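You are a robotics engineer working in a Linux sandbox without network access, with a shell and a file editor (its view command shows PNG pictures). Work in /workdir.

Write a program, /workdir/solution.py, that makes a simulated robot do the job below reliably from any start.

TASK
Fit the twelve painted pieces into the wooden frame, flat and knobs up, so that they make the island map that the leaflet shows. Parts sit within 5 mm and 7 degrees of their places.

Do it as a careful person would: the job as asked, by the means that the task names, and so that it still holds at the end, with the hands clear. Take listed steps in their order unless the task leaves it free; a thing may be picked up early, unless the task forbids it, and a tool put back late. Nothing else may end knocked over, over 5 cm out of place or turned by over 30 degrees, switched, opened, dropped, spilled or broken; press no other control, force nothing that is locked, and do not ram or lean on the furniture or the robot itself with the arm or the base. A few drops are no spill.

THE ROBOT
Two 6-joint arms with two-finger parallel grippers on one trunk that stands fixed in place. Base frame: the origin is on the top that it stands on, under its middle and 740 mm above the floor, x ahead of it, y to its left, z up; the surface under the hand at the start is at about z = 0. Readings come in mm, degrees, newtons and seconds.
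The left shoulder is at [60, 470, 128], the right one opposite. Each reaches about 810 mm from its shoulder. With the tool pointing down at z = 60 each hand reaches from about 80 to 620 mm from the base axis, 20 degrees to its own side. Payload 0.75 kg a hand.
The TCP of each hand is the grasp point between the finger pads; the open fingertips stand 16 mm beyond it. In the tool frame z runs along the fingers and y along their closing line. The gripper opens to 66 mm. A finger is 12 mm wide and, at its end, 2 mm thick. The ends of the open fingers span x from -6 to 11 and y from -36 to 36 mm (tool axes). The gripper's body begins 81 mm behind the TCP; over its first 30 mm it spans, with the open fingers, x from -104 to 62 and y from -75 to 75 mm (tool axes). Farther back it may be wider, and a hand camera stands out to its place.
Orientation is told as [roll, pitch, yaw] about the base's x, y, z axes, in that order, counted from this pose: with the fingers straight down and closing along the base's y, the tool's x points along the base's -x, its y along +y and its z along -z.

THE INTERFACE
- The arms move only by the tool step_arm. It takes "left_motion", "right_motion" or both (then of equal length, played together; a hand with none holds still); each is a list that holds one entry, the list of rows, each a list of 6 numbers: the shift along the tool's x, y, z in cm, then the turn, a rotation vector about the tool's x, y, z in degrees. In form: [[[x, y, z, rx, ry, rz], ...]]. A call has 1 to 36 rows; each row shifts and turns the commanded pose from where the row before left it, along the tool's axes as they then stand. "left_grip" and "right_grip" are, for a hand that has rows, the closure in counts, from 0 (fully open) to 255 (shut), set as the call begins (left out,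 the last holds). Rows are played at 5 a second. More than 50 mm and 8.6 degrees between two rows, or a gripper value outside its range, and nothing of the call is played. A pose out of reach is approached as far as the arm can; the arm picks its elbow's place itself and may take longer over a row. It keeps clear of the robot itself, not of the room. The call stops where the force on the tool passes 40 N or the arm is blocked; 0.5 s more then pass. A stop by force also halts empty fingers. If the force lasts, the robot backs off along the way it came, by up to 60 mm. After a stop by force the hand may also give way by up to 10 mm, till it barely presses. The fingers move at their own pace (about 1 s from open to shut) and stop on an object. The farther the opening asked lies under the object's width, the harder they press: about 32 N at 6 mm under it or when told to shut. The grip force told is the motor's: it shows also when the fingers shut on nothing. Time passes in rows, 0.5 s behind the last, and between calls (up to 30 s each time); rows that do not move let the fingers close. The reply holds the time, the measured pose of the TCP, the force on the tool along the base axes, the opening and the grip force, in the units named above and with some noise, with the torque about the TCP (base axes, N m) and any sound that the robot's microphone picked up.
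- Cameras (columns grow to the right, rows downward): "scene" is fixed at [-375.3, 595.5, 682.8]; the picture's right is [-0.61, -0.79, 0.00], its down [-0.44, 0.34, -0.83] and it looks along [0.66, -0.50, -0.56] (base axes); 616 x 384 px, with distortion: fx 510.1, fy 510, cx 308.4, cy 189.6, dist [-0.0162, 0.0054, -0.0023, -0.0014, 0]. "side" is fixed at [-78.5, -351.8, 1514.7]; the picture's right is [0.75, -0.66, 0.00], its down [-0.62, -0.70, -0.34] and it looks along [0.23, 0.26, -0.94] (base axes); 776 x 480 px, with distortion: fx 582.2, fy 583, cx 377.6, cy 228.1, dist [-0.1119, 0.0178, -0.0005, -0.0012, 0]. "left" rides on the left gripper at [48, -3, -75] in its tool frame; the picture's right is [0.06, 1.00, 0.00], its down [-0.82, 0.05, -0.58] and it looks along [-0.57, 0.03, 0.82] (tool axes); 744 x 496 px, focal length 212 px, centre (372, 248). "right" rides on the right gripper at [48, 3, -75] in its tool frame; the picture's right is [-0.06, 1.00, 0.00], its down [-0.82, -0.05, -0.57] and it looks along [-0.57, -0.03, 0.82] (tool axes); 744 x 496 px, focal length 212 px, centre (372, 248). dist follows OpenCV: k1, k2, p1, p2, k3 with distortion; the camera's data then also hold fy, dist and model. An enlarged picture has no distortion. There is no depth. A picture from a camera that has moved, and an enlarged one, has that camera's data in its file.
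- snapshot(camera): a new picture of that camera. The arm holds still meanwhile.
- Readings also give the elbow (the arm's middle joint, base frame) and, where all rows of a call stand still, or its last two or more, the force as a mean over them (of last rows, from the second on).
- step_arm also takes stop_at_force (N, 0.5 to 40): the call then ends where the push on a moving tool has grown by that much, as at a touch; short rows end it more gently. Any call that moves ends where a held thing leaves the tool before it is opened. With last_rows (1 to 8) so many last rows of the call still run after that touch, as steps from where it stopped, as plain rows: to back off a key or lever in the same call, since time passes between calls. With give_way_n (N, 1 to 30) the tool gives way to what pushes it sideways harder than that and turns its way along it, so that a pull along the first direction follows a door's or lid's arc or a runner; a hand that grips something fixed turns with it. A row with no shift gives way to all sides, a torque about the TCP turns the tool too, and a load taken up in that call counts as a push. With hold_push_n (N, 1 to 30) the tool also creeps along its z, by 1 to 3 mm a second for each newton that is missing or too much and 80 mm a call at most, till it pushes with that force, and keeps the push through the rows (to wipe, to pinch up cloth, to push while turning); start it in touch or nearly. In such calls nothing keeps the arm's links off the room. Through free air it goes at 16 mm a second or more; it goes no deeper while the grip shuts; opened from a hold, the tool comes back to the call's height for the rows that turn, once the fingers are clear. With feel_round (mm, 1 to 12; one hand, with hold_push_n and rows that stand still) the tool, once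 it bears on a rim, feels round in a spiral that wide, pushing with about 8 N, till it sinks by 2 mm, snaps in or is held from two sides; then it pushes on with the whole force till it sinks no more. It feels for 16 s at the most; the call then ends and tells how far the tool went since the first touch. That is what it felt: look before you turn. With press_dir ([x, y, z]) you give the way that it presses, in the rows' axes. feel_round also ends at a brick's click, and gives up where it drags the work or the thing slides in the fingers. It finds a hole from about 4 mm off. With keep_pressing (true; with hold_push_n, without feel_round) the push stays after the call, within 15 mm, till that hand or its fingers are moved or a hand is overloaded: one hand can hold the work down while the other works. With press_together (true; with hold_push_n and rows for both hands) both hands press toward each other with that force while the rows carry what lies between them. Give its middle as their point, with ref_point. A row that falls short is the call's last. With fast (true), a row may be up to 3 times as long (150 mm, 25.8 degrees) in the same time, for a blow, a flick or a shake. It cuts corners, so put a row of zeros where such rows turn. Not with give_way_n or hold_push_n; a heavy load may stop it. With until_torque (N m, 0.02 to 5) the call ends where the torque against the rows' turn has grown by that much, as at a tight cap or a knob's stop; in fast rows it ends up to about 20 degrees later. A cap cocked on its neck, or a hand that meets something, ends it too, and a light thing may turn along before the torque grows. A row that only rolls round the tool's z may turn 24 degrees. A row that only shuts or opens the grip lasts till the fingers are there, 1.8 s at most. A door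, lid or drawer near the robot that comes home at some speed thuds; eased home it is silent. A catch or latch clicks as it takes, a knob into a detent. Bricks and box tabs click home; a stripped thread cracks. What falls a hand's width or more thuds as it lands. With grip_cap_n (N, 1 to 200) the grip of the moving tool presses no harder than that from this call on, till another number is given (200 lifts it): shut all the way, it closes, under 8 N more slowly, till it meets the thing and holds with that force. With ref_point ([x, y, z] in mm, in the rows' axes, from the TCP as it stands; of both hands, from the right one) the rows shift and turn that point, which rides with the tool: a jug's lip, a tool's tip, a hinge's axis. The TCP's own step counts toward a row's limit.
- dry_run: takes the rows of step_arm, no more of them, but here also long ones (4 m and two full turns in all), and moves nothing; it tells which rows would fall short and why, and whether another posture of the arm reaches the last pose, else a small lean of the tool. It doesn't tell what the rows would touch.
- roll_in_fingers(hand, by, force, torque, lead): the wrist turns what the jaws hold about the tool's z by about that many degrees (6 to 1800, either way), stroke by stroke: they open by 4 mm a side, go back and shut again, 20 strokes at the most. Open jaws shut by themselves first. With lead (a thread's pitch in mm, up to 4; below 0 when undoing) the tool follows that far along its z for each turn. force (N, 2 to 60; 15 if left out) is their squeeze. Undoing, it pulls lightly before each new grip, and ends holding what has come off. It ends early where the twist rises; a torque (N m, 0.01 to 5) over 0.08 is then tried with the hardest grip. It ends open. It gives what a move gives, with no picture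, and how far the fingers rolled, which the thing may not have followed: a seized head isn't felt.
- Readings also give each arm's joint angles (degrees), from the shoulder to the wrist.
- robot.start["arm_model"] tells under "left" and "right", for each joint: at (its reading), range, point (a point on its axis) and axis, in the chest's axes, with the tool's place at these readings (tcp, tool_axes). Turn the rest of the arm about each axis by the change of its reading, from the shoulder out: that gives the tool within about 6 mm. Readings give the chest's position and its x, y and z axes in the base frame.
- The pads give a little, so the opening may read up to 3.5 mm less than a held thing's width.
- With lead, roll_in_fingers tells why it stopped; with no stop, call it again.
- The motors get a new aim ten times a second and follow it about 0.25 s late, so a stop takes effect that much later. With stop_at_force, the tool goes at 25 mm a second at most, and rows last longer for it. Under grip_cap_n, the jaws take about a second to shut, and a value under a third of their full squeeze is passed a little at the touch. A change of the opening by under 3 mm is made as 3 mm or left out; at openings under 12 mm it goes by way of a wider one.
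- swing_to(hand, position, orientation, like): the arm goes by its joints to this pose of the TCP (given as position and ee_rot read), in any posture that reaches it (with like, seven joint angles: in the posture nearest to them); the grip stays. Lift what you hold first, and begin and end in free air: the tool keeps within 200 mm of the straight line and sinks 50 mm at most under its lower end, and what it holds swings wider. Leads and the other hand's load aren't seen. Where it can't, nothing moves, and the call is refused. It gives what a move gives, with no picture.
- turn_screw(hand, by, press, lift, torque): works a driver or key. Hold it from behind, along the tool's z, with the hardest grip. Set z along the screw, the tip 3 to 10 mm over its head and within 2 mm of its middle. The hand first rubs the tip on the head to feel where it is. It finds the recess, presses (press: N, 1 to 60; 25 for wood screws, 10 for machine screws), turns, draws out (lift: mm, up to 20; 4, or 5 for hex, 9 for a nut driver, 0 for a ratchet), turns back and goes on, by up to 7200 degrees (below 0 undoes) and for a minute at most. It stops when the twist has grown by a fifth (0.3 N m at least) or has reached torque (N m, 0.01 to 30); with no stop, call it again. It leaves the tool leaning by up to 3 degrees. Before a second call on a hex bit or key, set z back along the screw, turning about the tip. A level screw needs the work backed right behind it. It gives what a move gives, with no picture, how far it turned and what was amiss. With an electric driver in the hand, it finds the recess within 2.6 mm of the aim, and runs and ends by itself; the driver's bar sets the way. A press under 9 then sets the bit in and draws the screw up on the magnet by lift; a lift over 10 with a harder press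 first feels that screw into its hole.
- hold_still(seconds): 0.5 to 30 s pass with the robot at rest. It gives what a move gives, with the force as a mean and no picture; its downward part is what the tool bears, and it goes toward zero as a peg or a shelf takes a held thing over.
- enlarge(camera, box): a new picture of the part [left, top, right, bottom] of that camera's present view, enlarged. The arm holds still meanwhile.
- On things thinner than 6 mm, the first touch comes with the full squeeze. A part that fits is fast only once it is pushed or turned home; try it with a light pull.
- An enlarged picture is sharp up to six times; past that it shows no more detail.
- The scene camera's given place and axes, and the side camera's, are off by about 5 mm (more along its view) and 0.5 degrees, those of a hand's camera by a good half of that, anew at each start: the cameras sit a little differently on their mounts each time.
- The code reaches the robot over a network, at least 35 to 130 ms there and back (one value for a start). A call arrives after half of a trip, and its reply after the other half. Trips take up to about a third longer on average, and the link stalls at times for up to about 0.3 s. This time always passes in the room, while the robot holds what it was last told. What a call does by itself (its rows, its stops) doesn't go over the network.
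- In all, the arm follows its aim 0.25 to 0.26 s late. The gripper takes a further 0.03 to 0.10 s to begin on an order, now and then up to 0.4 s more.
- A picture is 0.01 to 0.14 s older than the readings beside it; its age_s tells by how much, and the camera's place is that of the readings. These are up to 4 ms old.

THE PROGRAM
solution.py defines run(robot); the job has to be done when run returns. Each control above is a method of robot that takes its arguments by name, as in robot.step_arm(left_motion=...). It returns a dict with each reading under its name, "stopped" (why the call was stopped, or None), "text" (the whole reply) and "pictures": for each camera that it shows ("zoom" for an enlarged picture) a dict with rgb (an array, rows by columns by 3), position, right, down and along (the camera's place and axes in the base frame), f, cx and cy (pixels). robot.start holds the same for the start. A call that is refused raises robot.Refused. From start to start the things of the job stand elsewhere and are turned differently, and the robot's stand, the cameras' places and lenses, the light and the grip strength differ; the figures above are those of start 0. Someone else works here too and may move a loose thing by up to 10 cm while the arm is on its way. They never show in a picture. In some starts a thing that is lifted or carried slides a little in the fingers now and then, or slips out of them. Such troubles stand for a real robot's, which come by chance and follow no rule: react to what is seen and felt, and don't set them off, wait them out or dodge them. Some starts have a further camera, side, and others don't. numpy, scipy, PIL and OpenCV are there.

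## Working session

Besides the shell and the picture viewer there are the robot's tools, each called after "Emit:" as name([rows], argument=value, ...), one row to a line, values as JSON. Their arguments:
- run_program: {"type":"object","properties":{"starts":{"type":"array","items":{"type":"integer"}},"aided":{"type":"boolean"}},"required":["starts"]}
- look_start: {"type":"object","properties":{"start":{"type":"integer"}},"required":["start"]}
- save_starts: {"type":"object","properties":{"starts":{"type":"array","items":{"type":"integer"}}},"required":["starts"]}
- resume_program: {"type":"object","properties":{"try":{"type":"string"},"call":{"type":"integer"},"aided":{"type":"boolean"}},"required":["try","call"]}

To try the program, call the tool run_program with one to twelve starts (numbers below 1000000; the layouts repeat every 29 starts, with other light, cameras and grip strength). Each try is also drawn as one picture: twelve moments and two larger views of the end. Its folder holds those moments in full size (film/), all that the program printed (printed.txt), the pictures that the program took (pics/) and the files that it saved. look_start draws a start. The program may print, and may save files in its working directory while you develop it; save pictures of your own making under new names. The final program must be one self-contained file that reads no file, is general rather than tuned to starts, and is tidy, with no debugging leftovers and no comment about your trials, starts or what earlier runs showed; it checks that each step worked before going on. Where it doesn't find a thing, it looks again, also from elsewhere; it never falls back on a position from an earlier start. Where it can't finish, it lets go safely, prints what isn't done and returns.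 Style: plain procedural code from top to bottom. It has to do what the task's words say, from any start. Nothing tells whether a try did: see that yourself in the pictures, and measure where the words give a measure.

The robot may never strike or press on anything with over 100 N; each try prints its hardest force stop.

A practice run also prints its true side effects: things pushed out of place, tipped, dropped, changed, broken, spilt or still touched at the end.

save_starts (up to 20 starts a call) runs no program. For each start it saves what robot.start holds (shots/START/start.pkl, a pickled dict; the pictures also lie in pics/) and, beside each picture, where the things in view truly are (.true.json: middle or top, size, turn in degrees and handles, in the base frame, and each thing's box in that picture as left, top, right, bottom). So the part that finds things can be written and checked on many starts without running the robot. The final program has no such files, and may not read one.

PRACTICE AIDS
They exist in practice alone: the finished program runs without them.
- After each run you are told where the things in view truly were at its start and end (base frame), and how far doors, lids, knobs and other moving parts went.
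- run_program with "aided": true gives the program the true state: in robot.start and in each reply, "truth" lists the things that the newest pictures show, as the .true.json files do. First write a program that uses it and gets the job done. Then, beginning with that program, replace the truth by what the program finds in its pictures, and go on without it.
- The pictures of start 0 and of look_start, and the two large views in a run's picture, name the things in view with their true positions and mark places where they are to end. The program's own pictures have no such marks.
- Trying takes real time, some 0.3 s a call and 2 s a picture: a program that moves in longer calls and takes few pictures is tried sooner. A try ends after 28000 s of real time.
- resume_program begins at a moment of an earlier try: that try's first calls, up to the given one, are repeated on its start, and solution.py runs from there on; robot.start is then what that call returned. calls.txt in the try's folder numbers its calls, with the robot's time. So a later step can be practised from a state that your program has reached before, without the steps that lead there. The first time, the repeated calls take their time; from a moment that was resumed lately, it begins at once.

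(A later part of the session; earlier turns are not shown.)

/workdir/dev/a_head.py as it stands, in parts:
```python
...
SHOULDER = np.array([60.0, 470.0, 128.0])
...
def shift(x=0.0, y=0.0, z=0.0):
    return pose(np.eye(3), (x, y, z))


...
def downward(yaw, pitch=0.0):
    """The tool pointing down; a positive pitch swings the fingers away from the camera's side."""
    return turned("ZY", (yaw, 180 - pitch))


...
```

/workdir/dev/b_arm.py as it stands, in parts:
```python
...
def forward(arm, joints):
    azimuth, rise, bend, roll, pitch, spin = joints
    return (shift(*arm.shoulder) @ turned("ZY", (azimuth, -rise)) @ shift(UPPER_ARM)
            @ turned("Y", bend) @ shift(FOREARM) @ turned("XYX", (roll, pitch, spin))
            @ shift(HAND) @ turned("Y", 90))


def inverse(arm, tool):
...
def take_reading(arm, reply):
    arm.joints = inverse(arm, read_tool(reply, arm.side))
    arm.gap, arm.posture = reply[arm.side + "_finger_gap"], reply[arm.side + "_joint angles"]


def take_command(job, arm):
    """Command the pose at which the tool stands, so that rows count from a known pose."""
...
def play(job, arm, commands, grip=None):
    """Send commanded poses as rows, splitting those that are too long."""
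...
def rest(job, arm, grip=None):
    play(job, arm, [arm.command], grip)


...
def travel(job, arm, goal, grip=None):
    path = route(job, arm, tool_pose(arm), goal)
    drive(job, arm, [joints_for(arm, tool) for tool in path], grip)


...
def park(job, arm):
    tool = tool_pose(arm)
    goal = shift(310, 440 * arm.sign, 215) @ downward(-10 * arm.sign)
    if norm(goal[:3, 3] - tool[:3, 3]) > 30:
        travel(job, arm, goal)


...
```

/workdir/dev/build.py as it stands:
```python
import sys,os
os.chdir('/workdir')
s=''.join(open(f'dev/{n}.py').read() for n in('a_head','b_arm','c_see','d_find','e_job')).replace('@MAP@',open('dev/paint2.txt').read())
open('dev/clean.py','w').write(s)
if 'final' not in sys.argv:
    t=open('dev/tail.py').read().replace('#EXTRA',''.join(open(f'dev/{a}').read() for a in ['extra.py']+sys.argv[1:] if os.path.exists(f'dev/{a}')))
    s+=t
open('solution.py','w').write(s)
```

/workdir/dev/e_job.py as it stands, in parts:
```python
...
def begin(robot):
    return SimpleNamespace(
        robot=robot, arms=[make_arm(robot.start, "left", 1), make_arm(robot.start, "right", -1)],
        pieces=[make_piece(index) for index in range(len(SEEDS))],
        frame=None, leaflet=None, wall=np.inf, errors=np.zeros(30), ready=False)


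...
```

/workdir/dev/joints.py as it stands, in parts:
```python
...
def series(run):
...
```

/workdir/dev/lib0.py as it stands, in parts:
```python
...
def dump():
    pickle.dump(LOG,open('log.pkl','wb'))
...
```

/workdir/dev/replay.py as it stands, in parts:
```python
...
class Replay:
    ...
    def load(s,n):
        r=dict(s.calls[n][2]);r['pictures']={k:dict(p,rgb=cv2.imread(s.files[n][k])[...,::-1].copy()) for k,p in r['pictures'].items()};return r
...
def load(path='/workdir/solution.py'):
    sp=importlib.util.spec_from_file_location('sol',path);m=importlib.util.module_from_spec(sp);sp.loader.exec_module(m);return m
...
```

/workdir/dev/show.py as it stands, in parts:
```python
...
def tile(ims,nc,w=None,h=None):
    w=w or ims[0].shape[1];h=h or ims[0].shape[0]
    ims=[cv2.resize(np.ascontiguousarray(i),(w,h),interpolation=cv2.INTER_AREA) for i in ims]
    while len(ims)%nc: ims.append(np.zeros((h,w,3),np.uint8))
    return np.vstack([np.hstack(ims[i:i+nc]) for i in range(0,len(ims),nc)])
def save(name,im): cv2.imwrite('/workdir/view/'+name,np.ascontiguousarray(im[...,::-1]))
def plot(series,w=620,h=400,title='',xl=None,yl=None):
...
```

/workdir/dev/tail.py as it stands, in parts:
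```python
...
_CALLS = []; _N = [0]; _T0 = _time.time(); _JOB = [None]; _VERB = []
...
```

View /workdir/view/a.png

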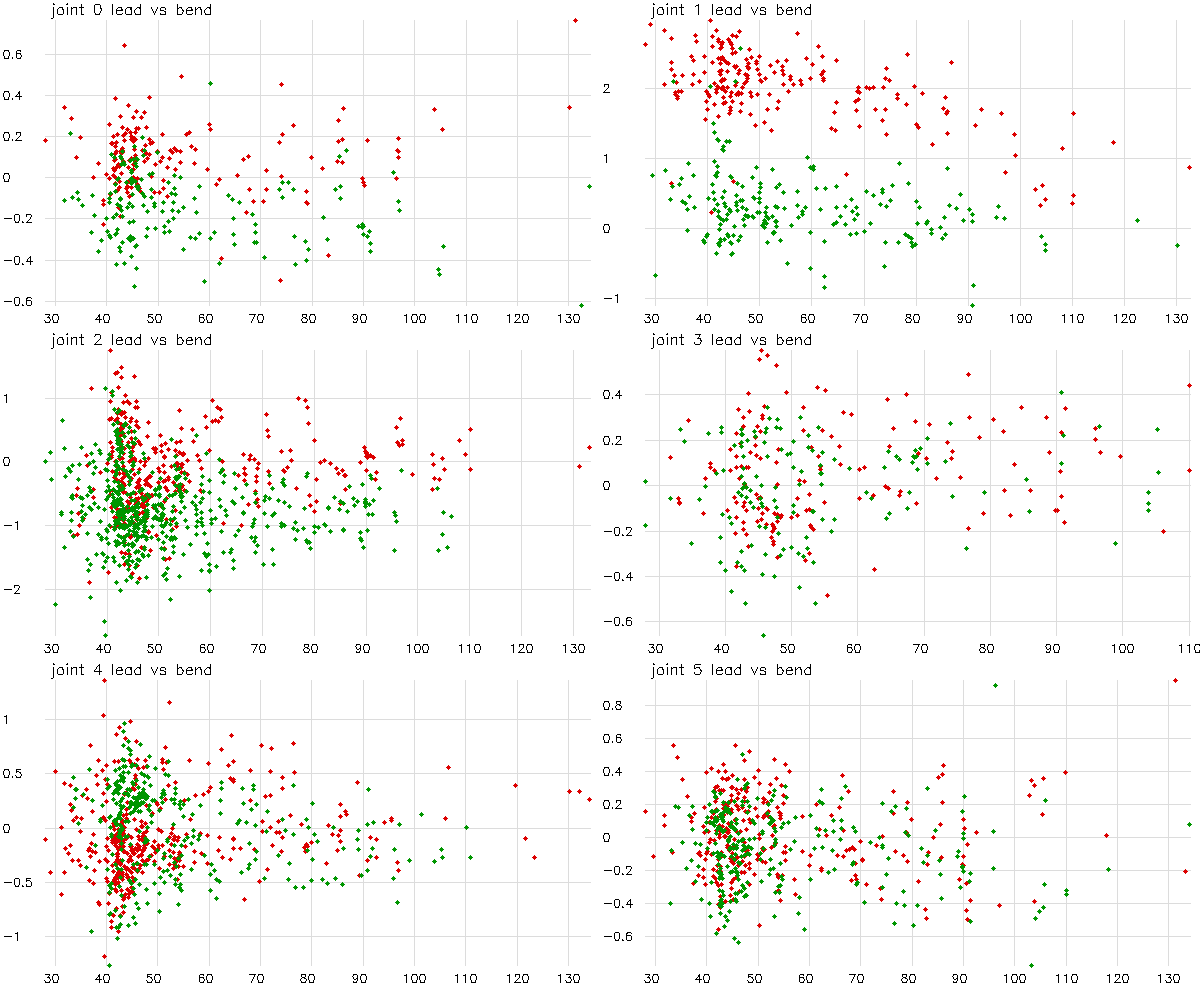

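```bash
cd /workdir && cat > /tmp/l2.py <<'E'
import sys;sys.path.insert(0,'/workdir/dev')
from joints import *
run='runs/015_start2'
calls=pickle.load(open(run+'/calls.pkl','rb'))
S={s.n:s for s in series(run)}
for n in range(898,925):
    r=calls[n][2]
    if n in S:
        s=S[n];print(n,calls[n][0][:4],'cmd',s.c.round(2),'q',s.q.round(2),r['left_joint angles'],r['left_elbow'],r['left_position'],r['left_ee_rot'])
    else: print(n,calls[n][0],{k:v for k,v in r.items() if k.startswith('left_')}, r['pictures'].keys())
print(calls[920][2]['pictures'])
print(calls[919][2]['text'])
print(calls[0][2]['arm_model']['left'])
E
python3 /tmp/l2.py | cut -c1-1200
```

```text
898 step cmd [-67.6   36.48  41.66  -1.06  81.93  59.71] q [-67.43  34.48  42.85  -0.92  81.79  59.81] [67.4, 44.4, 0.0, 54.0, 0.8, 81.9, -59.9] [157.0, 237.0, 300.9] [267.6, -37.6, 57.5] [-0.6, -0.7, -127.1]
899 step cmd [-67.71  35.55  41.6   -1.09  82.01  60.37] q [-67.61  34.46  42.74  -1.08  81.57  60.55] [67.6, 44.4, 0.0, 54.0, 1.1, 81.6, -60.6] [156.2, 237.1, 301.2] [265.9, -39.6, 57.9] [-0.4, -1.0, -128.0]
900 step cmd [-67.3   36.55  42.98  -1.25  81.79  60.  ] q [-67.43  34.5   43.17  -1.24  81.67  60.56] [67.5, 44.3, 0.0, 54.4, 1.1, 81.7, -60.5] [156.9, 237.1, 301.0] [266.2, -37.2, 56.1] [-0.9, -0.9, -127.8]
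901 step cmd [-67.56  35.57  41.76  -1.41  81.89  59.86] q [-67.49  34.49  42.58  -1.22  81.79  60.19] [67.5, 44.3, 0.0, 53.8, 1.1, 81.8, -60.2] [156.9, 237.1, 301.0] [266.5, -39.3, 59.0] [-0.5, -1.1, -127.5]
902 step cmd [-67.29  35.56  42.77  -1.38  82.01  60.3 ] q [-67.5   34.57  43.1   -1.19  81.71  60.18] [67.5, 44.3, 0.0, 54.1, 1.1, 81.9, -60.2] [156.9, 237.1, 301.0] [265.8, -37.6, 57.1] [-0.8, -0.9, -127.5]
903 step cmd [-67.24  35.65  41.93  -1.36  81.93  60.39] q [-67.39  34.36  41.99  -1.18  82.4   60.27] [67.4, 44.4, 0.0, 53.3, 1.2, 82.4, -60.3] [156.9, 237.1, 301.0] [267.6, -39.1, 60.9] [-0.6, -1.0, -127.5]
904 step cmd [-67.55  34.35  42.14  -1.35  82.62  60.14] q [-67.4   32.84  41.03  -1.32  83.48  60.17] [67.4, 45.9, 0.0, 52.3, 1.3, 83.4, -60.2] [159.1, 233.0, 294.1] [266.4, -37.8, 51.3] [-2.1, -0.3, -127.4]
905 step cmd [-67.39  35.48  40.78  -1.49  83.7   60.46] q [-67.41  32.84  39.63  -1.31  84.88  60.43] [67.4, 45.9, 0.0, 50.9, 1.2, 84.8, -60.5] [159.1, 233.0, 294.1] [266.7, -38.7, 58.5] [-2.1, -0.3, -127.7]
906 step cmd [-67.68  36.09  42.39  -0.98  82.39  59.84] q [-67.57  32.79  40.63  -1.21  83.65  60.38] [67.6, 45.9, 0.0, 52.0, 1.2, 83.6, -60.4] [157.9, 232.0, 294.2] [265.6, -39.2, 52.8] [-1.9, -0.3, -127.8]
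907 step cmd [-67.27  35.38  41.33  -1.33  83.76  60.17] q [-67.61  32.93  41.1   -1.09  84.1   60.02] [67.6, 45.9, 0.0, 52.3, 1.1, 84.1, -60.1] [158.0, 233.0, 294.1] [264.4, -36.1, 51.9] [-2.5, 0.2, -127.5]
908 step cmd [-67.2   35.14  39.69  -1.2   84.2   60.27] q [-67.54  32.93  40.23  -1.04  84.3   60.08] [67.5, 45.9, 0.0, 51.4, 1.0, 84.4, -60.1] [158.0, 233.0, 294.1] [266.3, -38.5, 56.3] [-1.9, -0.1, -127.5]
909 step cmd [-67.2   36.07  42.46  -1.16  82.17  60.34] q [-67.46  33.63  42.41  -1.06  82.24  60.2 ] [67.5, 45.2, 0.0, 53.6, 1.1, 82.3, -60.2] [158.0, 235.1, 297.0] [266.6, -37.2, 51.7] [-1.4, -0.4, -127.5]
910 step cmd [-67.64  36.18  41.73  -1.17  82.41  60.03] q [-67.55  33.56  42.24  -1.11  82.42  60.11] [67.6, 45.1, 0.0, 53.7, 1.1, 82.3, -60.2] [156.8, 235.0, 297.1] [265.6, -37.6, 51.9] [-1.5, -0.4, -127.5]
911 step cmd [-67.21  36.08  41.6   -1.22  82.59  60.38] q [-67.44  33.71  42.38  -1.05  82.34  60.22] [67.4, 45.1, 0.0, 53.6, 1.1, 82.4, -60.3] [157.9, 234.8, 298.0] [266.7, -37.0, 52.6] [-1.4, -0.4, -127.5]
912 step cmd [-67.62  36.12  41.51  -1.17  82.51  60.06] q [-67.45  33.74  42.35  -1.05  82.4   60.21] [67.5, 45.1, 0.0, 53.5, 1.1, 82.4, -60.3] [157.9, 234.8, 298.0] [266.6, -37.0, 53.0] [-1.4, -0.4, -127.5]
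913 step cmd [-67.69  36.09  41.36  -1.17  82.57  60.05] q [-67.58  33.83  42.18  -1.09  82.53  60.08] [67.6, 45.1, 0.0, 53.2, 1.1, 82.6, -60.2] [157.1, 235.0, 298.0] [265.5, -37.9, 54.8] [-1.3, -0.5, -127.5]
914 step cmd [-67.25  36.02  41.22  -1.21  82.7   60.39] q [-67.37  33.72  41.85  -1.14  82.83  60.28] [67.4, 45.1, 0.0, 53.2, 1.1, 82.7, -60.3] [158.1, 234.9, 298.2] [267.2, -37.4, 55.4] [-1.4, -0.5, -127.5]
915 step cmd [-67.62  35.85  41.03  -1.26  83.    60.11] q [-67.47  33.83  42.01  -1.09  82.7   60.28] [67.5, 45.0, 0.0, 53.1, 1.1, 82.8, -60.3] [156.7, 235.1, 298.0] [266.5, -37.6, 55.7] [-1.3, -0.5, -127.6]
916 step cmd [-67.65  35.92  40.96  -1.21  82.87  60.11] q [-67.48  33.83  41.95  -1.09  82.76  60.27] [67.5, 45.0, 0.0, 53.1, 1.1, 82.8, -60.3] [156.7, 235.1, 298.0] [266.4, -37.7, 56.0] [-1.3, -0.5, -127.6]
917 step cmd [-67.69  34.9   40.85  -1.21  82.93  60.09] q [-67.52  33.79  41.51  -1.13  83.03  60.23] [67.5, 45.0, 0.0, 52.8, 1.1, 83.0, -60.2] [156.7, 235.1, 298.0] [266.3, -38.7, 57.9] [-1.2, -0.6, -127.6]
918 step cmd [-67.31  34.86  41.69  -1.24  83.19  60.06] q [-67.54  33.86  42.46  -1.07  82.64  60.21] [67.5, 45.0, 0.0, 53.6, 1.1, 82.7, -60.3] [156.7, 235.1, 298.0] [265.3, -36.3, 53.7] [-1.6, -0.3, -127.6]
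919 step cmd [-67.31  34.86  41.69  -1.24  83.19  60.06] q [-67.5   33.84  42.45  -1.12  82.71  60.26] [67.5, 45.0, 0.0, 53.6, 1.1, 82.7, -60.3] [156.7, 235.1, 298.0] [265.4, -36.0, 53.5] [-1.7, -0.3, -127.6]
920 snapshot {} dict_keys(['left'])
921 enlarge {} dict_keys(['zoom'])
922 step cmd [-67.73  35.94  41.1   -1.23  82.88  59.59] q [-67.61  33.85  42.25  -1.08  82.82  59.54] [67.6, 45.0, 0.0, 53.4, 1.1, 82.8, -59.6] [156.7, 235.1, 298.0] [264.7, -36.8, 54.6] [-1.6, -0.3, -127.0]
923 step cmd [-67.33  34.92  40.76  -1.2   82.99  60.17] q [-67.62  33.82  42.01  -1.11  82.91  60.13] [67.6, 45.0, 0.0, 53.3, 1.1, 82.9, -60.2] [156.7, 235.1, 298.0] [264.8, -37.5, 55.6] [-1.5, -0.4, -127.6]
924 step cmd [-67.26  34.89  40.52  -1.22  83.08  60.05] q [-67.56  33.81  41.83  -1.14  82.94  60.1 ] [67.6, 45.0, 0.0, 53.1, 1.1, 82.9, -60.2] [156.7, 235.1, 298.0] [265.5, -37.9, 56.4] [-1.4, -0.5, -127.5]
{'left': {'position': array([293.8,   2.7, 128.3]), 'right': array([ 0.83, -0.56, -0.03]), 'down': array([-0.44, -0.68,  0.58]), 'along': array([-0.34, -0.47, -0.82]), 'f': 212.2, 'cx': 372.0, 'cy': 248.0, 'age_s': 0.04}}
time: 805.8
left_position: [265.4, -36.0, 53.5]
left_ee_rot: [-1.7, -0.3, -127.6]
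left_force: [3.1, -6.9, 1.8]
left_mean force: [2.57, -7.01, 0.79]
left_moment: [0.03, 0.01, 0.02]
left_finger_gap: 10.6
left_finger_force: 28.3
left_joint angles: [67.5, 45.0, 0.0, 53.6, 1.1, 82.7, -60.3]
left_elbow: [156.7, 235.1, 298.0]
right_position: [303.5, -441.1, 226.9]
right_ee_rot: [1.5, -1.3, 8.7]
right_force: [0.9, 0.9, 0.4]
right_mean force: [0.22, -0.03, 0.06]
right_moment: [0.03, -0.02, -0.03]
right_finger_gap: 65.9
right_finger_force: 0.0
right_joint angles: [5.5, -22.3, 0.0, 112.6, 1.6, 88.6, -3.3]
right_elbow: [0.9, -476.0, 427.8]
left joints allow a turn about the tool's z of: [110.0, -230.0]
chest position: [0.0, 0.0, 128.0]
chest axes: [[1.0, 0.0, 0.0], [0.0, 1.0, 0.0], [0.0, 0.0, 1.0]]
{'at': [38.34, -1.35, 0.0, 81.0, 0.0, 101.21, 38.13], 'range': [[-175.0, 175.0], [-104.0, 70.0], [0.0, 0.0], [2.0, 178.0], [-175.0, 175.0], [-105.0, 126.0], [-175.0, 175.0]], 'point': [[60.0, 470.0, -48.0], [60.0, 470.0, 0.0], [60.0, 470.0, 0.0], [101.1, 437.5, 301.4], [255.5, 315.4, 337.3], [332.6, 254.4, 355.3], [331.4, 255.3, 250.5]], 'axis': [[0.0, 0.0, -1.0], [0.6204, 0.7843, 0.0], [0.0, 0.0, 0.0], [0.6204, 0.7843, 0.0], [-0.7716, 0.6103, -0.1797], [0.6204, 0.7843, 0.0], [0.0117, -0.0092, 0.9999]], 'slides': [False, False, False, False, False, False, False], 'tcp': [330.3, 256.2, 155.5], 'tool_axes': [[-0.9999, 0.0029, 0.0109], [0.003, 1.0, 0.0092], [-0.0109, 0.0092, -0.9999]]}
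```

```bash
cd /workdir && cat > dev/exp2.py <<'E'
def run(robot):
    job=begin(robot); job.wall=700
    for arm in job.arms: park(job,arm)
    arm=job.arms[0]; out=[]
    take_command(job,arm)
    def go(tag,q,rows=1):
        c0=inverse(arm,arm.command)
        play(job,arm,[forward(arm,c) for c in np.linspace(c0,q,rows+1)[1:]])
        r=_CALLS[-1][2]
        out.append((tag,np.array(q),arm.joints.copy(),r['left_force'],r['left_moment'],r['left_joint angles']))
    for name,place in (('far',(267,-37,110)),('mid',(290,120,110))):
        travel(job,arm,shift(*place)@downward(-127)); rest(job,arm)
        q0=inverse(arm,arm.command); I=np.eye(6)
        for j,step,n in ((4,0.1,10),(2,0.1,22),(0,0.04,20),(1,0.15,22)):
            for k in list(range(n))+list(range(n,-1,-1)): go(f'{name} ramp{j}',q0+I[j]*step*k)
        for rows in (1,5):
            for j,amp in ((2,0.8),(1,1.0),(2,2.0),(4,1.0)):
                for k in range(6): go(f'{name} toggle{j} {amp} {rows}',q0+I[j]*amp*(1-k%2),rows)
    _pickle.dump(out,open('exp.pkl','wb'))
E
python3 dev/build.py exp2.py
```

```text
(no output)
```

Emit:
run_program(starts=[0])

```text
start 0: the program ran to its end; ended at 374 s after 407 calls; force stops 0; side effects: none; picture: runs/016_start0/film.png
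truly, at the start (base frame, mm): map piece middle [378.0, -249.0, 14.0], turned 56.0 degrees; map piece middle [213.0, 127.0, 14.0], turned -134.0 degrees; map piece middle [212.0, -441.0, 14.0], turned -15.0 degrees; map piece middle [389.0, 131.0, 14.0], turned 35.0 degrees; map piece middle [374.0, -400.0, 14.0], turned -146.0 degrees; map piece middle [200.0, 339.0, 14.0], turned 96.0 degrees; map piece middle [505.0, 339.0, 14.0], turned 92.0 degrees; map piece middle [391.0, -522.0, 14.0], turned -152.0 degrees; map piece middle [126.0, -212.0, 14.0], turned 90.0 degrees; map piece middle [153.0, 248.0, 14.0], turned -76.0 degrees; map piece middle [398.0, 288.0, 14.0], turned -24.0 degrees; map piece middle [170.0, -320.0, 14.0], turned -142.0 degrees; puzzle frame middle [307.0, -60.0, 12.0], turned -90.0 degrees; map puzzle leaflet middle [564.0, -55.0, 133.0], turned -94.0 degrees
truly, at the end (base frame, mm): map piece middle [378.0, -249.0, 14.0], turned 56.0 degrees; map piece middle [213.0, 127.0, 14.0], turned -134.0 degrees; map piece middle [212.0, -441.0, 14.0], turned -15.0 degrees; map piece middle [389.0, 131.0, 14.0], turned 35.0 degrees; map piece middle [374.0, -400.0, 14.0], turned -146.0 degrees; map piece middle [200.0, 339.0, 14.0], turned 96.0 degrees; map piece middle [505.0, 339.0, 14.0], turned 92.0 degrees; map piece middle [391.0, -522.0, 14.0], turned -152.0 degrees; map piece middle [126.0, -212.0, 14.0], turned 90.0 degrees; map piece middle [153.0, 248.0, 14.0], turned -76.0 degrees; map piece middle [398.0, 288.0, 14.0], turned -24.0 degrees; map piece middle [170.0, -320.0, 14.0], turned -142.0 degrees; puzzle frame middle [307.0, -60.0, 12.0], turned -90.0 degrees; map puzzle leaflet middle [564.0, -55.0, 133.0], turned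 -94.0 degrees
```

```bash
cd /workdir && cat > /tmp/l3.py <<'E'
import sys;sys.path.insert(0,'/workdir/dev')
from show import *
np.set_printoptions(linewidth=200,suppress=True,precision=2)
O=pickle.load(open(sys.argv[1]+'/exp.pkl','rb'));ims=[]
tags=list(dict.fromkeys(o[0] for o in O))
for t in tags:
    T=[o for o in O if o[0]==t];c=np.array([o[1] for o in T]);q=np.array([o[2] for o in T])
    if 'ramp' in t:
        j=int(t[-1]);k=np.arange(len(T))
        ims.append(plot([(k,c[:,j]-c[0,j])]+[(k,q[:,i]-c[0,i]) for i in (0,1,2,4)],title=t+' cmd(r) w(g) sh(b) el(o) pi(p)',w=500,h=280))
    else: print(t);print(np.c_[(c-c[-1])[:,[1,2,4]],(q-c[-1])[:,[0,1,2,4]]].T)
save('a.png',tile(ims,2))
E
python3 /tmp/l3.py runs/016_start0 | head -70
```

```text
far toggle2 0.8 1
[[ 0.    0.    0.    0.    0.    0.  ]
 [ 0.8   0.    0.8   0.    0.8   0.  ]
 [ 0.    0.    0.    0.    0.    0.  ]
 [ 0.    0.03  0.04  0.01  0.02  0.02]
 [-0.51 -0.65 -0.6  -0.63 -0.68 -0.64]
 [ 0.57  0.66  0.9   0.57  0.7   0.81]
 [-0.1   0.12 -0.06  0.37  0.28 -0.02]]
far toggle1 1.0 1
[[ 1.    0.    1.    0.    1.    0.  ]
 [ 0.    0.    0.    0.    0.    0.  ]
 [ 0.    0.    0.    0.    0.    0.  ]
 [-0.01  0.01 -0.02 -0.02 -0.01 -0.01]
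 [-0.67 -0.83 -0.8  -0.8  -0.84 -0.84]
 [ 0.49  0.05  0.16  0.16  0.08  0.18]
 [ 0.18  0.47  0.16  0.16  0.2   0.11]]
far toggle2 2.0 1
[[ 0.    0.    0.    0.    0.    0.  ]
 [ 2.    0.    2.    0.    2.    0.  ]
 [ 0.    0.    0.    0.    0.    0.  ]
 [ 0.   -0.02 -0.01 -0.   -0.01 -0.03]
 [-0.9  -0.88 -0.82 -0.85 -0.84 -0.87]
 [ 2.07  1.09  2.72  0.36  2.09  0.91]
 [ 0.04 -0.21 -0.39  0.32  0.17  0.2 ]]
far toggle4 1.0 1
[[ 0.    0.    0.    0.    0.    0.  ]
 [ 0.    0.    0.    0.    0.    0.  ]
 [ 1.    0.    1.    0.    1.    0.  ]
 [-0.   -0.03 -0.01 -0.01 -0.01 -0.01]
 [-0.87 -0.82 -0.91 -0.9  -0.81 -0.87]
 [ 0.81  0.68  0.49  0.06  0.28  0.11]
 [ 0.25  0.48  0.67  0.44  1.2   0.42]]
far toggle2 0.8 5
[[ 0.    0.    0.    0.    0.    0.  ]
 [ 0.8   0.    0.8   0.    0.8   0.  ]
 [ 0.    0.    0.    0.    0.    0.  ]
 [-0.02 -0.03 -0.01 -0.02 -0.03 -0.03]
 [-0.85 -0.83 -0.95 -0.97 -0.85 -0.85]
 [ 1.11  1.15  1.36  0.24  1.25  0.56]
 [-0.12 -0.22 -0.24  0.28 -0.26  0.07]]
far toggle1 1.0 5
[[ 1.    0.    1.    0.    1.    0.  ]
 [ 0.    0.    0.    0.    0.    0.  ]
 [ 0.    0.    0.    0.    0.    0.  ]
 [-0.06 -0.03 -0.05 -0.05 -0.06 -0.05]
 [-0.85 -0.89 -1.   -0.82 -0.69 -0.64]
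 [ 0.48  0.71  0.3   0.73  1.2   1.32]
 [ 0.21 -0.2   0.24 -0.02 -0.54 -0.61]]
far toggle2 2.0 5
[[ 0.    0.    0.    0.    0.    0.  ]
 [ 2.    0.    2.    0.    2.    0.  ]
 [ 0.    0.    0.    0.    0.    0.  ]
 [-0.09 -0.12 -0.13 -0.11 -0.13 -0.13]
 [-0.63 -0.65 -0.61 -0.58 -0.67 -0.68]
 [ 3.08  1.4   2.78  0.95  3.33  1.18]
 [-0.62 -0.07 -0.56 -0.04 -0.71 -0.06]]
far toggle4 1.0 5
[[ 0.    0.    0.    0.    0.    0.  ]
 [ 0.    0.    0.    0.    0.    0.  ]
 [ 1.    0.    1.    0.    1.    0.  ]
 [-0.11 -0.12 -0.1  -0.1  -0.09 -0.12]
 [-0.7  -0.63 -0.57 -0.63 -0.62 -0.68]
 [ 0.89  0.98  1.45  1.15  1.44  0.83]
 [ 0.42  0.15  0.49 -0.02  0.59  0.11]]
mid toggle2 0.8 1
[[ 0.    0.    0.    0.    0.    0.  ]
 [ 0.8   0.    0.8   0.    0.8   0.  ]
 [ 0.    0.    0.    0.    0.    0.  ]
 [-0.12 -0.15 -0.14 -0.12 -0.13 -0.13]
 [-0.03 -0.1  -0.1  -0.17 -0.14 -0.15]
```

View /workdir/view/a.png

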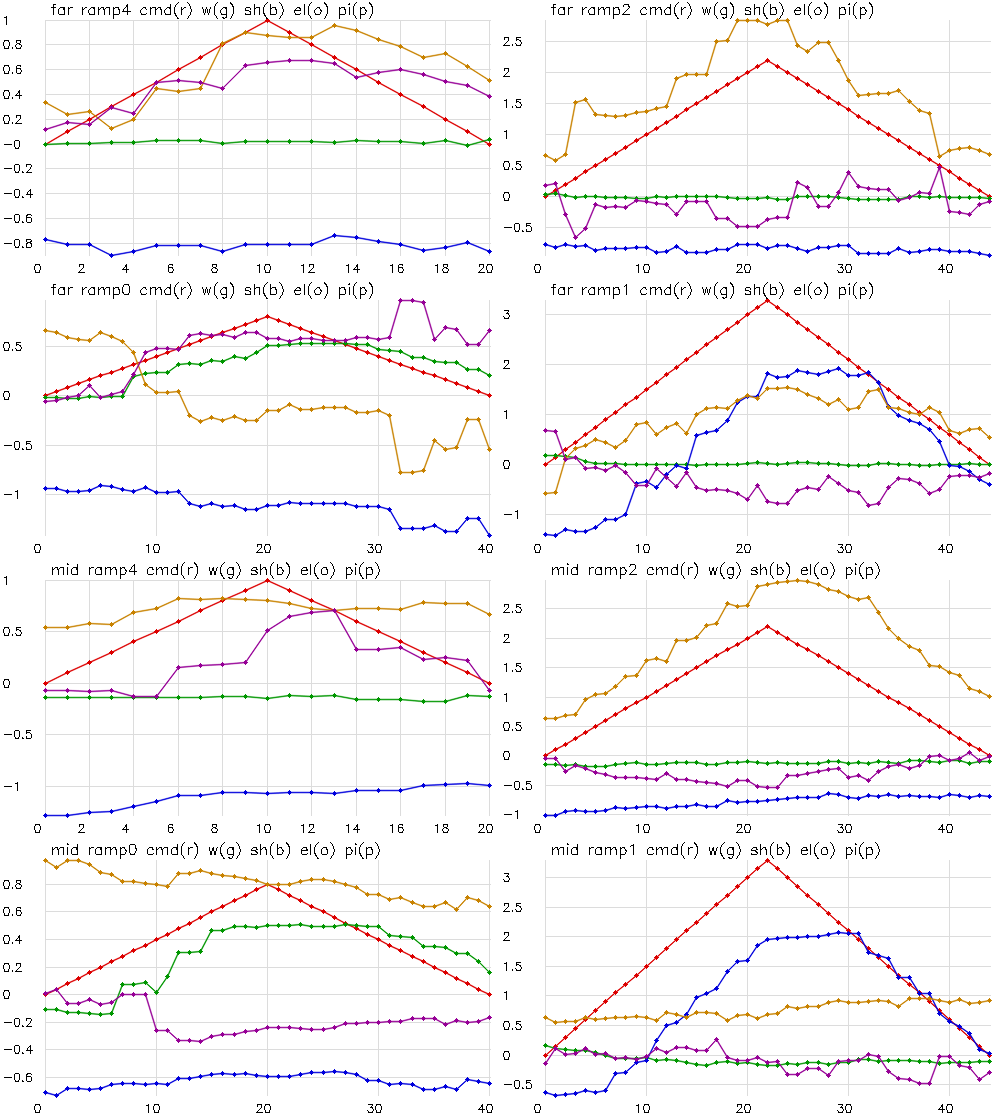

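```bash
cd /workdir && cat > /tmp/l4.py <<'E'
import sys;sys.path.insert(0,'/workdir/dev')
from joints import *
from show import *
ims=[]
for run in ('015_start2','015_start4'):
  S=series('runs/'+run)
  for j in (0,5,4):
    ser=[]
    for side in ('left','right'):
      for way in (1,-1):
        T=[s for s in S if s.side==side and (s.q-s.q0)[j]*way>0.15 and (s.c-s.cp)[j]*way>0 and s.z>48 and abs((s.c-s.q)[j])<4]
        ser.append(([s.n for s in T],[(s.c-s.q)[j] for s in T],1))
    ims.append(plot(ser,title=f'{run} joint {j} lead vs call',w=650,h=300))
save('a.png',tile([ims[i] for i in (0,3,1,4,2,5)],2))
O=pickle.load(open('runs/016_start0/exp.pkl','rb'))
for o in O[66:110]: print(o[0],(o[2]-O[0][1]),o[3],o[4])
E
python3 /tmp/l4.py
```

```text
far ramp0 [-0.02 -0.94  0.66  0.09 -0.06 -0.08] [-2.2, 7.2, -1.4] [-0.15, -0.1, 0.02]
far ramp0 [-0.02 -0.94  0.64  0.09 -0.04 -0.08] [-2.6, 5.9, -0.8] [-0.16, -0.1, -0.05]
far ramp0 [-0.02 -0.97  0.59  0.09 -0.02 -0.08] [-0.5, 3.2, -1.9] [-0.15, -0.1, 0.0]
far ramp0 [-0.02 -0.96  0.57  0.09  0.   -0.08] [-0.7, 3.7, -2.3] [-0.13, -0.05, 0.0]
far ramp0 [-0.   -0.96  0.56  0.04  0.1  -0.06] [-3.5, 8.7, -3.0] [-0.17, -0.11, 0.04]
far ramp0 [-0.02 -0.9   0.64  0.09 -0.01 -0.08] [-2.7, 8.0, -2.5] [-0.18, -0.05, 0.04]
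far ramp0 [-0.01 -0.92  0.6   0.09  0.02 -0.07] [-3.9, 6.6, -2.2] [-0.14, -0.13, 0.01]
far ramp0 [-0.01 -0.95  0.55  0.09  0.04 -0.07] [-3.9, 6.4, -2.4] [-0.1, -0.11, 0.0]
far ramp0 [ 0.2  -0.97  0.44  0.05  0.22  0.14] [-3.6, 10.2, -2.3] [-0.13, -0.11, 0.0]
far ramp0 [ 0.23 -0.93  0.12  0.01  0.44  0.17] [-4.9, 10.5, -2.1] [-0.14, -0.11, 0.02]
far ramp0 [ 0.23 -0.97  0.04  0.01  0.47  0.17] [-4.1, 7.9, -1.3] [-0.07, -0.11, 0.0]
far ramp0 [ 0.23 -0.97  0.04  0.01  0.47  0.17] [-0.8, 0.9, 0.8] [0.16, 0.04, -0.01]
far ramp0 [ 0.31 -0.97  0.05  0.01  0.47  0.25] [-4.9, 11.4, -2.8] [-0.07, -0.05, 0.03]
far ramp0 [ 0.32 -1.08 -0.2   0.01  0.6   0.06] [-5.0, 11.6, -1.6] [-0.18, -0.02, 0.01]
far ramp0 [ 0.32 -1.11 -0.26  0.01  0.63  0.06] [-3.2, 6.0, -1.1] [-0.06, 0.04, -0.02]
far ramp0 [ 0.35 -1.09 -0.22  0.01  0.61  0.09] [-1.7, 1.9, 0.7] [-0.01, 0.06, -0.01]
far ramp0 [ 0.35 -1.12 -0.25  0.01  0.62  0.09] [-0.8, 1.8, -0.5] [-0.02, 0.01, -0.02]
far ramp0 [ 0.4  -1.11 -0.21  0.01  0.59  0.04] [-1.0, 1.2, 0.7] [0.01, 0.06, 0.01]
far ramp0 [ 0.38 -1.15 -0.25  0.09  0.63  0.02] [-0.6, 1.3, 0.3] [0.05, 0.09, -0.02]
far ramp0 [ 0.44 -1.15 -0.25  0.09  0.63 -0.03] [-1.3, 3.8, -0.6] [-0.12, -0.02, 0.01]
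far ramp0 [ 0.51 -1.1  -0.15  0.09  0.58  0.05] [-1.7, 3.3, 0.1] [-0.14, -0.02, 0.01]
far ramp0 [ 0.51 -1.1  -0.15  0.09  0.58  0.05] [-0.7, 3.2, 0.4] [-0.12, -0.02, -0.01]
far ramp0 [ 0.51 -1.07 -0.09  0.09  0.55  0.05] [-4.9, 9.3, -1.7] [-0.19, -0.07, 0.0]
far ramp0 [ 0.52 -1.09 -0.13  0.09  0.58  0.06] [-3.5, 8.9, -1.8] [-0.15, -0.05, 0.05]
far ramp0 [ 0.52 -1.09 -0.13  0.09  0.58  0.06] [-1.1, 2.9, -1.0] [-0.08, -0.01, -0.03]
far ramp0 [ 0.52 -1.09 -0.11  0.09  0.56  0.06] [-1.8, 3.0, -0.3] [-0.09, 0.01, 0.03]
far ramp0 [ 0.52 -1.09 -0.11  0.09  0.56  0.06] [-0.8, 2.7, -0.2] [-0.06, 0.0, -0.01]
far ramp0 [ 0.52 -1.09 -0.11  0.09  0.56  0.06] [-0.7, 3.0, -0.4] [-0.06, 0.0, 0.03]
far ramp0 [ 0.52 -1.12 -0.17  0.09  0.59  0.06] [-3.1, 8.9, -1.7] [-0.2, -0.04, -0.01]
far ramp0 [ 0.52 -1.12 -0.17  0.09  0.59 -0.04] [0.8, -0.9, 0.8] [0.02, 0.03, -0.04]
far ramp0 [ 0.46 -1.11 -0.15  0.09  0.57 -0.1 ] [-1.2, 5.0, -0.1] [-0.07, -0.02, -0.01]
far ramp0 [ 0.46 -1.15 -0.2   0.09  0.59 -0.1 ] [-4.3, 11.4, -2.1] [-0.14, -0.04, -0.02]
far ramp0 [ 0.45 -1.34 -0.77  0.09  0.97 -0.12] [-3.1, 8.3, -1.1] [-0.08, -0.01, 0.0]
far ramp0 [ 0.39 -1.34 -0.77  0.09  0.96 -0.17] [-1.0, 4.6, 0.0] [-0.01, 0.02, 0.04]
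far ramp0 [ 0.39 -1.34 -0.75  0.09  0.95 -0.17] [-1.4, 3.4, -0.2] [-0.02, 0.01, -0.01]
far ramp0 [ 0.35 -1.31 -0.45 -0.08  0.57  0.09] [3.0, -6.7, 1.6] [0.19, 0.08, 0.02]
far ramp0 [ 0.34 -1.37 -0.54 -0.13  0.69  0.08] [2.5, -4.8, 1.8] [0.14, 0.11, 0.0]
far ramp0 [ 0.34 -1.37 -0.52 -0.13  0.67  0.08] [2.0, -3.7, 1.1] [0.11, 0.1, -0.03]
far ramp0 [ 0.27 -1.24 -0.24 -0.13  0.52  0.01] [-1.6, 4.5, -1.3] [-0.17, -0.03, 0.0]
far ramp0 [ 0.27 -1.24 -0.24 -0.13  0.52  0.01] [-1.5, 5.2, -1.7] [-0.14, -0.01, 0.0]
far ramp0 [ 0.2  -1.4  -0.55 -0.13  0.66 -0.06] [-1.7, 3.8, -1.5] [-0.14, -0.03, 0.0]
far ramp1 [ 0.18 -1.41 -0.58 -0.13  0.68 -0.08] [-1.5, 4.3, -1.3] [-0.16, 0.0, 0.0]
far ramp1 [ 0.18 -1.41 -0.56 -0.13  0.66 -0.08] [1.6, -3.1, 0.2] [-0.07, 0.03, 0.01]
far ramp1 [ 0.16 -1.29  0.12 -0.13  0.11  0.1 ] [4.0, -9.3, 1.7] [0.22, 0.06, 0.01]
```

View /workdir/view/a.png

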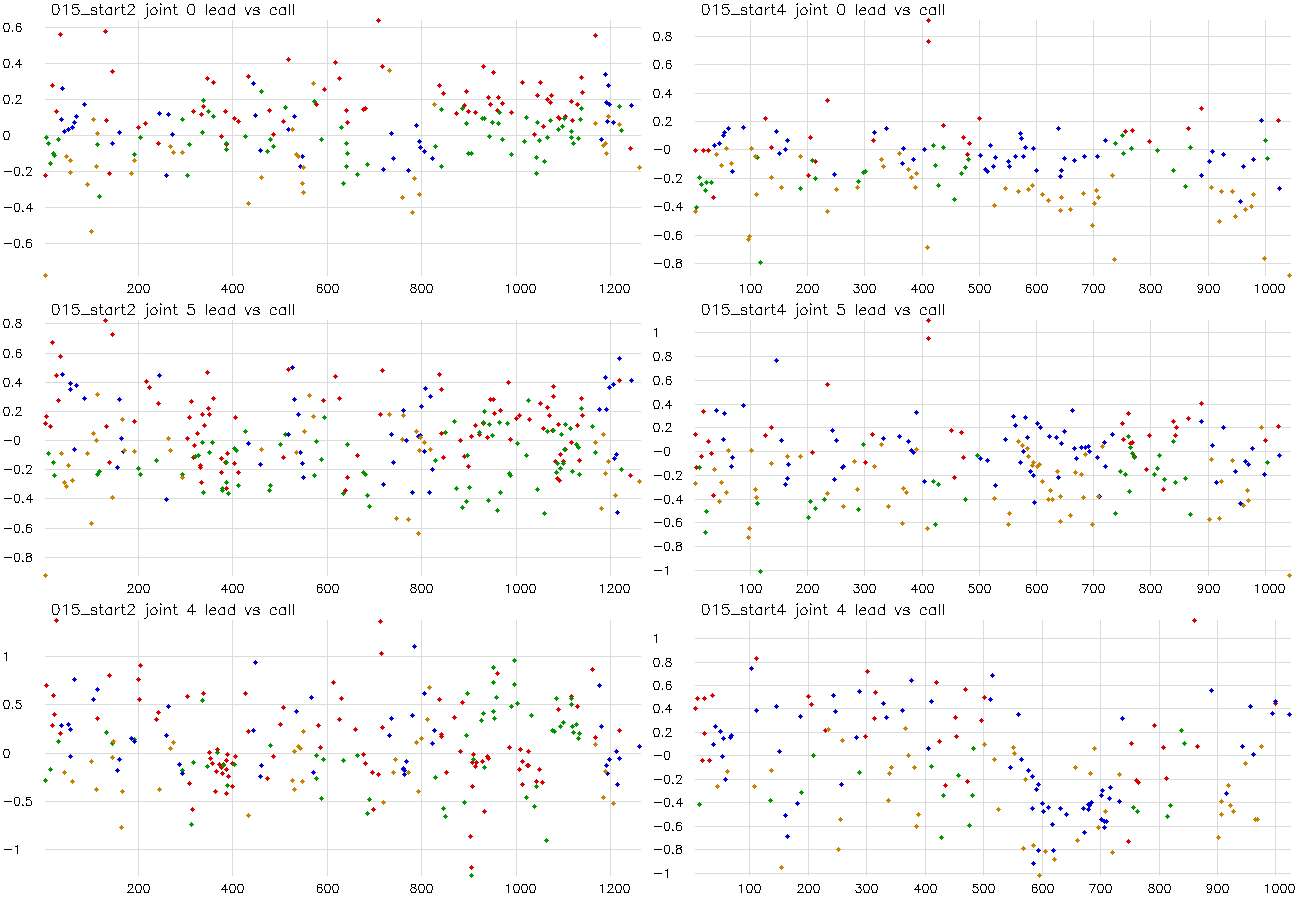

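```bash
cd /workdir && cat > /tmp/l5.py <<'E'
import sys;sys.path.insert(0,'/workdir/dev')
from joints import *
O=pickle.load(open('runs/016_start0/exp.pkl','rb'))
arm=SimpleNamespace(shoulder=SHOULDER)
for name in ('far','mid'):
    T=[o for o in O if o[0].startswith(name)]
    c=np.array([o[1] for o in T]);q=np.array([o[2] for o in T]);F=np.array([o[3]+o[4] for o in T])
    P=np.array([forward(arm,x) for x in c]);pos=P[:,:3,3]
    rpy=np.array([Rotation.from_matrix((p@downward(0).T)[:3,:3]).as_euler('xyz',True) for p in P])
    def reg(X,lab):
        X=np.c_[X,np.ones(len(X))];b=np.linalg.lstsq(X,F,rcond=None)[0];print(name,lab,(F-X@b).std(0));return F-X@b
    reg(np.zeros((len(F),0)),'none');r=reg(c-q,'lead')
    print('autocorr',[round(np.corrcoef(r[:-k,1],r[k:,1])[0,1],2) for k in (1,2,3,5,10)])
    for s in (1,.5,2): reg(np.c_[c-q,np.round(pos/s)*s-pos],f'pos {s}')
    for s in (1,.5,.1): reg(np.c_[c-q,np.round(rpy/s)*s-rpy],f'rpy {s}')
E
python3 /tmp/l5.py; sed -n 8,14p runs/016_start0/calls.txt | cut -c1-300; python3 - <<'E'
import pickle
c=pickle.load(open('/workdir/runs/016_start0/calls.pkl','rb'))
for k in (3,): print(c[k][0],c[k][1]);print(c[k][2]['text'])
E
```

```text
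far none [2.88 7.08 1.65 0.14 0.07 0.02]
far lead [1.83 4.46 1.39 0.14 0.06 0.02]
autocorr [np.float64(0.2), np.float64(0.02), np.float64(0.01), np.float64(0.03), np.float64(-0.05)]
far pos 1 [1.8  4.38 1.37 0.14 0.06 0.02]
far pos 0.5 [1.83 4.43 1.38 0.14 0.06 0.02]
far pos 2 [1.8  4.39 1.39 0.14 0.06 0.02]
far rpy 1 [1.83 4.45 1.38 0.14 0.06 0.02]
far rpy 0.5 [1.82 4.43 1.38 0.14 0.06 0.02]
far rpy 0.1 [1.83 4.46 1.39 0.14 0.06 0.02]
mid none [2.16 3.38 1.25 0.11 0.09 0.02]
mid lead [1.18 1.68 0.83 0.1  0.08 0.02]
autocorr [np.float64(0.14), np.float64(0.26), np.float64(0.26), np.float64(0.13), np.float64(0.2)]
mid pos 1 [1.14 1.64 0.82 0.1  0.08 0.02]
mid pos 0.5 [1.13 1.63 0.82 0.1  0.08 0.02]
mid pos 2 [1.14 1.64 0.81 0.1  0.08 0.02]
mid rpy 1 [1.16 1.65 0.82 0.1  0.08 0.02]
mid rpy 0.5 [1.16 1.68 0.83 0.1  0.08 0.02]
mid rpy 0.1 [1.16 1.66 0.82 0.1  0.08 0.02]
8 15.6 s step_arm
9 16.4 s step_arm
10 17.2 s step_arm
11 18.0 s step_arm
12 18.8 s step_arm
13 19.6 s step_arm
14 20.4 s step_arm
swing_to {'hand': 'left', 'position': [307.29999999999995, 439.0, 216.79999999999995], 'orientation': [-0.5000000000000007, -0.5999999999999881, -9.7], 'like': [6.7, -21.1, 0.0, 113.5, 0.6, 87.0, -3.0]}
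time: 7.8
left_position: [307.0, 438.8, 215.3]
left_ee_rot: [-0.6, -0.4, -9.7]
left_force: [-0.1, 0.3, 0.5]
left_moment: [-0.07, -0.2, 0.0]
left_finger_gap: 65.9
left_finger_force: 0.0
left_joint angles: [6.7, -21.0, 0.0, 113.8, 0.6, 86.9, -3.1]
left_elbow: [7.8, 476.0, 429.1]
right_position: [305.6, -439.5, 215.9]
right_ee_rot: [1.3, -0.6, 10.0]
right_force: [4.0, -0.1, 0.3]
right_moment: [0.02, -0.2, 0.02]
right_finger_gap: 65.9
right_finger_force: 0.1
right_joint angles: [6.1, -21.5, 0.0, 114.1, 1.3, 86.9, -4.0]
right_elbow: [6.1, -475.7, 428.9]
chest position: [0.1, -0.1, 128.0]
chest axes: [[1.0, 0.0, 0.0], [0.0, 1.0, 0.0], [0.0, 0.0, 1.0]]
```

```bash
cd /workdir && cat > dev/exp2.py <<'E'
def run(robot):
    job=begin(robot); job.wall=700
    for arm in job.arms: park(job,arm)
    arm=job.arms[0]; out=[]
    take_command(job,arm)
    def note(tag,q):
        r=_CALLS[-1][2]
        out.append((tag,np.array(q),arm.joints.copy(),r['left_force'],r['left_moment'],r['left_joint angles'],r['time'],_time.time()))
    def go(tag,q,rows=1):
        c0=inverse(arm,arm.command)
        play(job,arm,[forward(arm,c) for c in np.linspace(c0,q,rows+1)[1:]]); note(tag,q)
    def swing(tag,q):
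        arm.command=forward(arm,q)
        angles = Rotation.from_matrix((arm.command @ downward(0).T)[:3, :3]).as_euler("xyz", True)
        like=np.array(arm.posture)+np.insert((q-arm.joints)*(-1,-1,1,-1,1,-1),2,0)
        take_reading(arm, job.robot.swing_to(hand=arm.side, position=arm.command[:3, 3].tolist(), orientation=angles.tolist(), like=like.tolist())); note(tag,q)
    for name,place in (('far',(267,-37,110)),):
        travel(job,arm,shift(*place)@downward(-127)); rest(job,arm)
        q0=inverse(arm,arm.command); I=np.eye(6)
        for k in range(25): go(f'{name} zero ramp4',q0)
        for k in range(25): go(f'{name} tiny ramp4',q0+I[0]*0.001*(k%2))
        for k in range(15): go(f'{name} tiny5 ramp4',q0+I[0]*0.001*(k%2),8)
        for k in range(15): swing(f'{name} swing same ramp4',q0)
        for j,step,n in ((4,0.1,10),(2,0.1,22),(0,0.04,20),(1,0.15,22)):
            for k in list(range(n))+list(range(n,-1,-1)): swing(f'{name} swing ramp{j}',q0+I[j]*step*k)
    _pickle.dump(out,open('exp.pkl','wb'))
E
python3 dev/build.py exp2.py
```

```text
(no output)
```

Emit:
run_program(starts=[0])

```text
start 0: the program ran to its end; ended at 219 s after 237 calls; force stops 0; side effects: none; picture: runs/017_start0/film.png
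truly, at the start (base frame, mm): map piece middle [378.0, -249.0, 14.0], turned 56.0 degrees; map piece middle [213.0, 127.0, 14.0], turned -134.0 degrees; map piece middle [212.0, -441.0, 14.0], turned -15.0 degrees; map piece middle [389.0, 131.0, 14.0], turned 35.0 degrees; map piece middle [374.0, -400.0, 14.0], turned -146.0 degrees; map piece middle [200.0, 339.0, 14.0], turned 96.0 degrees; map piece middle [505.0, 339.0, 14.0], turned 92.0 degrees; map piece middle [391.0, -522.0, 14.0], turned -152.0 degrees; map piece middle [126.0, -212.0, 14.0], turned 90.0 degrees; map piece middle [153.0, 248.0, 14.0], turned -76.0 degrees; map piece middle [398.0, 288.0, 14.0], turned -24.0 degrees; map piece middle [170.0, -320.0, 14.0], turned -142.0 degrees; puzzle frame middle [307.0, -60.0, 12.0], turned -90.0 degrees; map puzzle leaflet middle [564.0, -55.0, 133.0], turned -94.0 degrees
truly, at the end (base frame, mm): map piece middle [378.0, -249.0, 14.0], turned 56.0 degrees; map piece middle [213.0, 127.0, 14.0], turned -134.0 degrees; map piece middle [212.0, -441.0, 14.0], turned -15.0 degrees; map piece middle [389.0, 131.0, 14.0], turned 35.0 degrees; map piece middle [374.0, -400.0, 14.0], turned -146.0 degrees; map piece middle [200.0, 339.0, 14.0], turned 96.0 degrees; map piece middle [505.0, 339.0, 14.0], turned 92.0 degrees; map piece middle [391.0, -522.0, 14.0], turned -152.0 degrees; map piece middle [126.0, -212.0, 14.0], turned 90.0 degrees; map piece middle [153.0, 248.0, 14.0], turned -76.0 degrees; map piece middle [398.0, 288.0, 14.0], turned -24.0 degrees; map piece middle [170.0, -320.0, 14.0], turned -142.0 degrees; puzzle frame middle [307.0, -60.0, 12.0], turned -90.0 degrees; map puzzle leaflet middle [564.0, -55.0, 133.0], turned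 -94.0 degrees
```

```bash
cd /workdir && python3 /tmp/l3.py runs/017_start0; python3 - <<'E'
import pickle,numpy as np
np.set_printoptions(linewidth=200,suppress=True,precision=1)
O=pickle.load(open('/workdir/runs/017_start0/exp.pkl','rb'))
for t in dict.fromkeys(o[0] for o in O):
    T=[o for o in O if o[0]==t];print(t,'dt',np.diff([o[6] for o in T]).mean().round(2),np.diff([o[7] for o in T]).mean().round(2),np.array([o[3][1] for o in T]))
E
```

```text
far zero ramp4 dt 0.8 0.21 [10.2 11.9 10.9  9.1 10.   9.6  9.   8.3  8.2  8.1  6.8  7.   5.9  5.6  5.2 11.7 12.1 12.3 11.  10.3 10.   8.6  8.7  8.4  7.7]
far tiny ramp4 dt 0.8 0.21 [8.1 7.7 7.1 6.2 6.  7.  6.4 6.2 5.1 6.3 4.5 5.  4.3 4.3 5.2 4.5 4.1 3.9 3.3 3.2 3.6 3.2 2.6 3.6 2.7]
far tiny5 ramp4 dt 2.2 0.5 [2.7 1.9 3.  1.6 2.1 1.1 0.4 2.1 1.4 1.3 1.  1.3 0.5 0.9 1.1]
far swing same ramp4 dt 0.79 0.22 [-7.1 -7.4 -6.5 -5.6 -5.7 -4.9 -6.2 -5.2 -5.4 -4.1 -4.  -4.5 -3.  -3.7 -2.1]
far swing ramp4 dt 0.8 0.22 [-3.3 -3.1 -8.4  6.   5.9  6.5 -9.   6.3  6.4  4.8 -9.7  2.4  1.5  2.3  9.7 -1.5 -0.8  7.7 -4.   4.2 -1.1]
far swing ramp2 dt 0.8 0.22 [-0.6 -5.6  2.9 -7.3 -7.6  3.8 -7.6 -7.6 -7.7  3.1 -7.  -7.   0.3 -4.1 -6.9 -3.6 -9.1  0.6  0.8 -6.2 -8.1 -0.1  0.9 -0.2 -1.2  9.3 -3.1 -1.9  9.3  9.4 -3.6  8.9  7.8 -0.3  2.6  7.3  7.3 -2.   9.9
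  9.6  1.1  5.6 10.4 -1.3 -1.4]
far swing ramp0 dt 0.8 0.21 [-2.1 -0.2  6.8  5.9 -2.9 -1.6 -1.8 -5.4  2.9 -3.1 -3.2 -7.3 -6.7 -6.5  0.5  0.9  0.6 -8.   1.2  0.   0.9  0.3 -0.1  0.1 -4.7  3.   2.   1.8 -5.6 -4.6 -5.3  4.3  4.3  2.3 -1.5 -0.9 -1.5  4.8  3.9
  4.9 -4.9]
far swing ramp1 dt 0.8 0.24 [ -5.    8.2  -3.6   4.1 -13.5   1.1   0.7   3.5 -12.4  -1.  -14.  -13.9  -7.6 -14.9 -14.   -7.2 -13.8 -10.9  -5.8 -10.   -9.5 -12.8  -2.9 -14.1 -14.9 -15.4   4.1  -1.8  -3.5   9.5   5.4  -1.8  -1.1
  -4.9   3.6  -1.9   4.   -0.3  -0.6  11.7  -6.5  -6.    8.5  -3.5   6. ]
```

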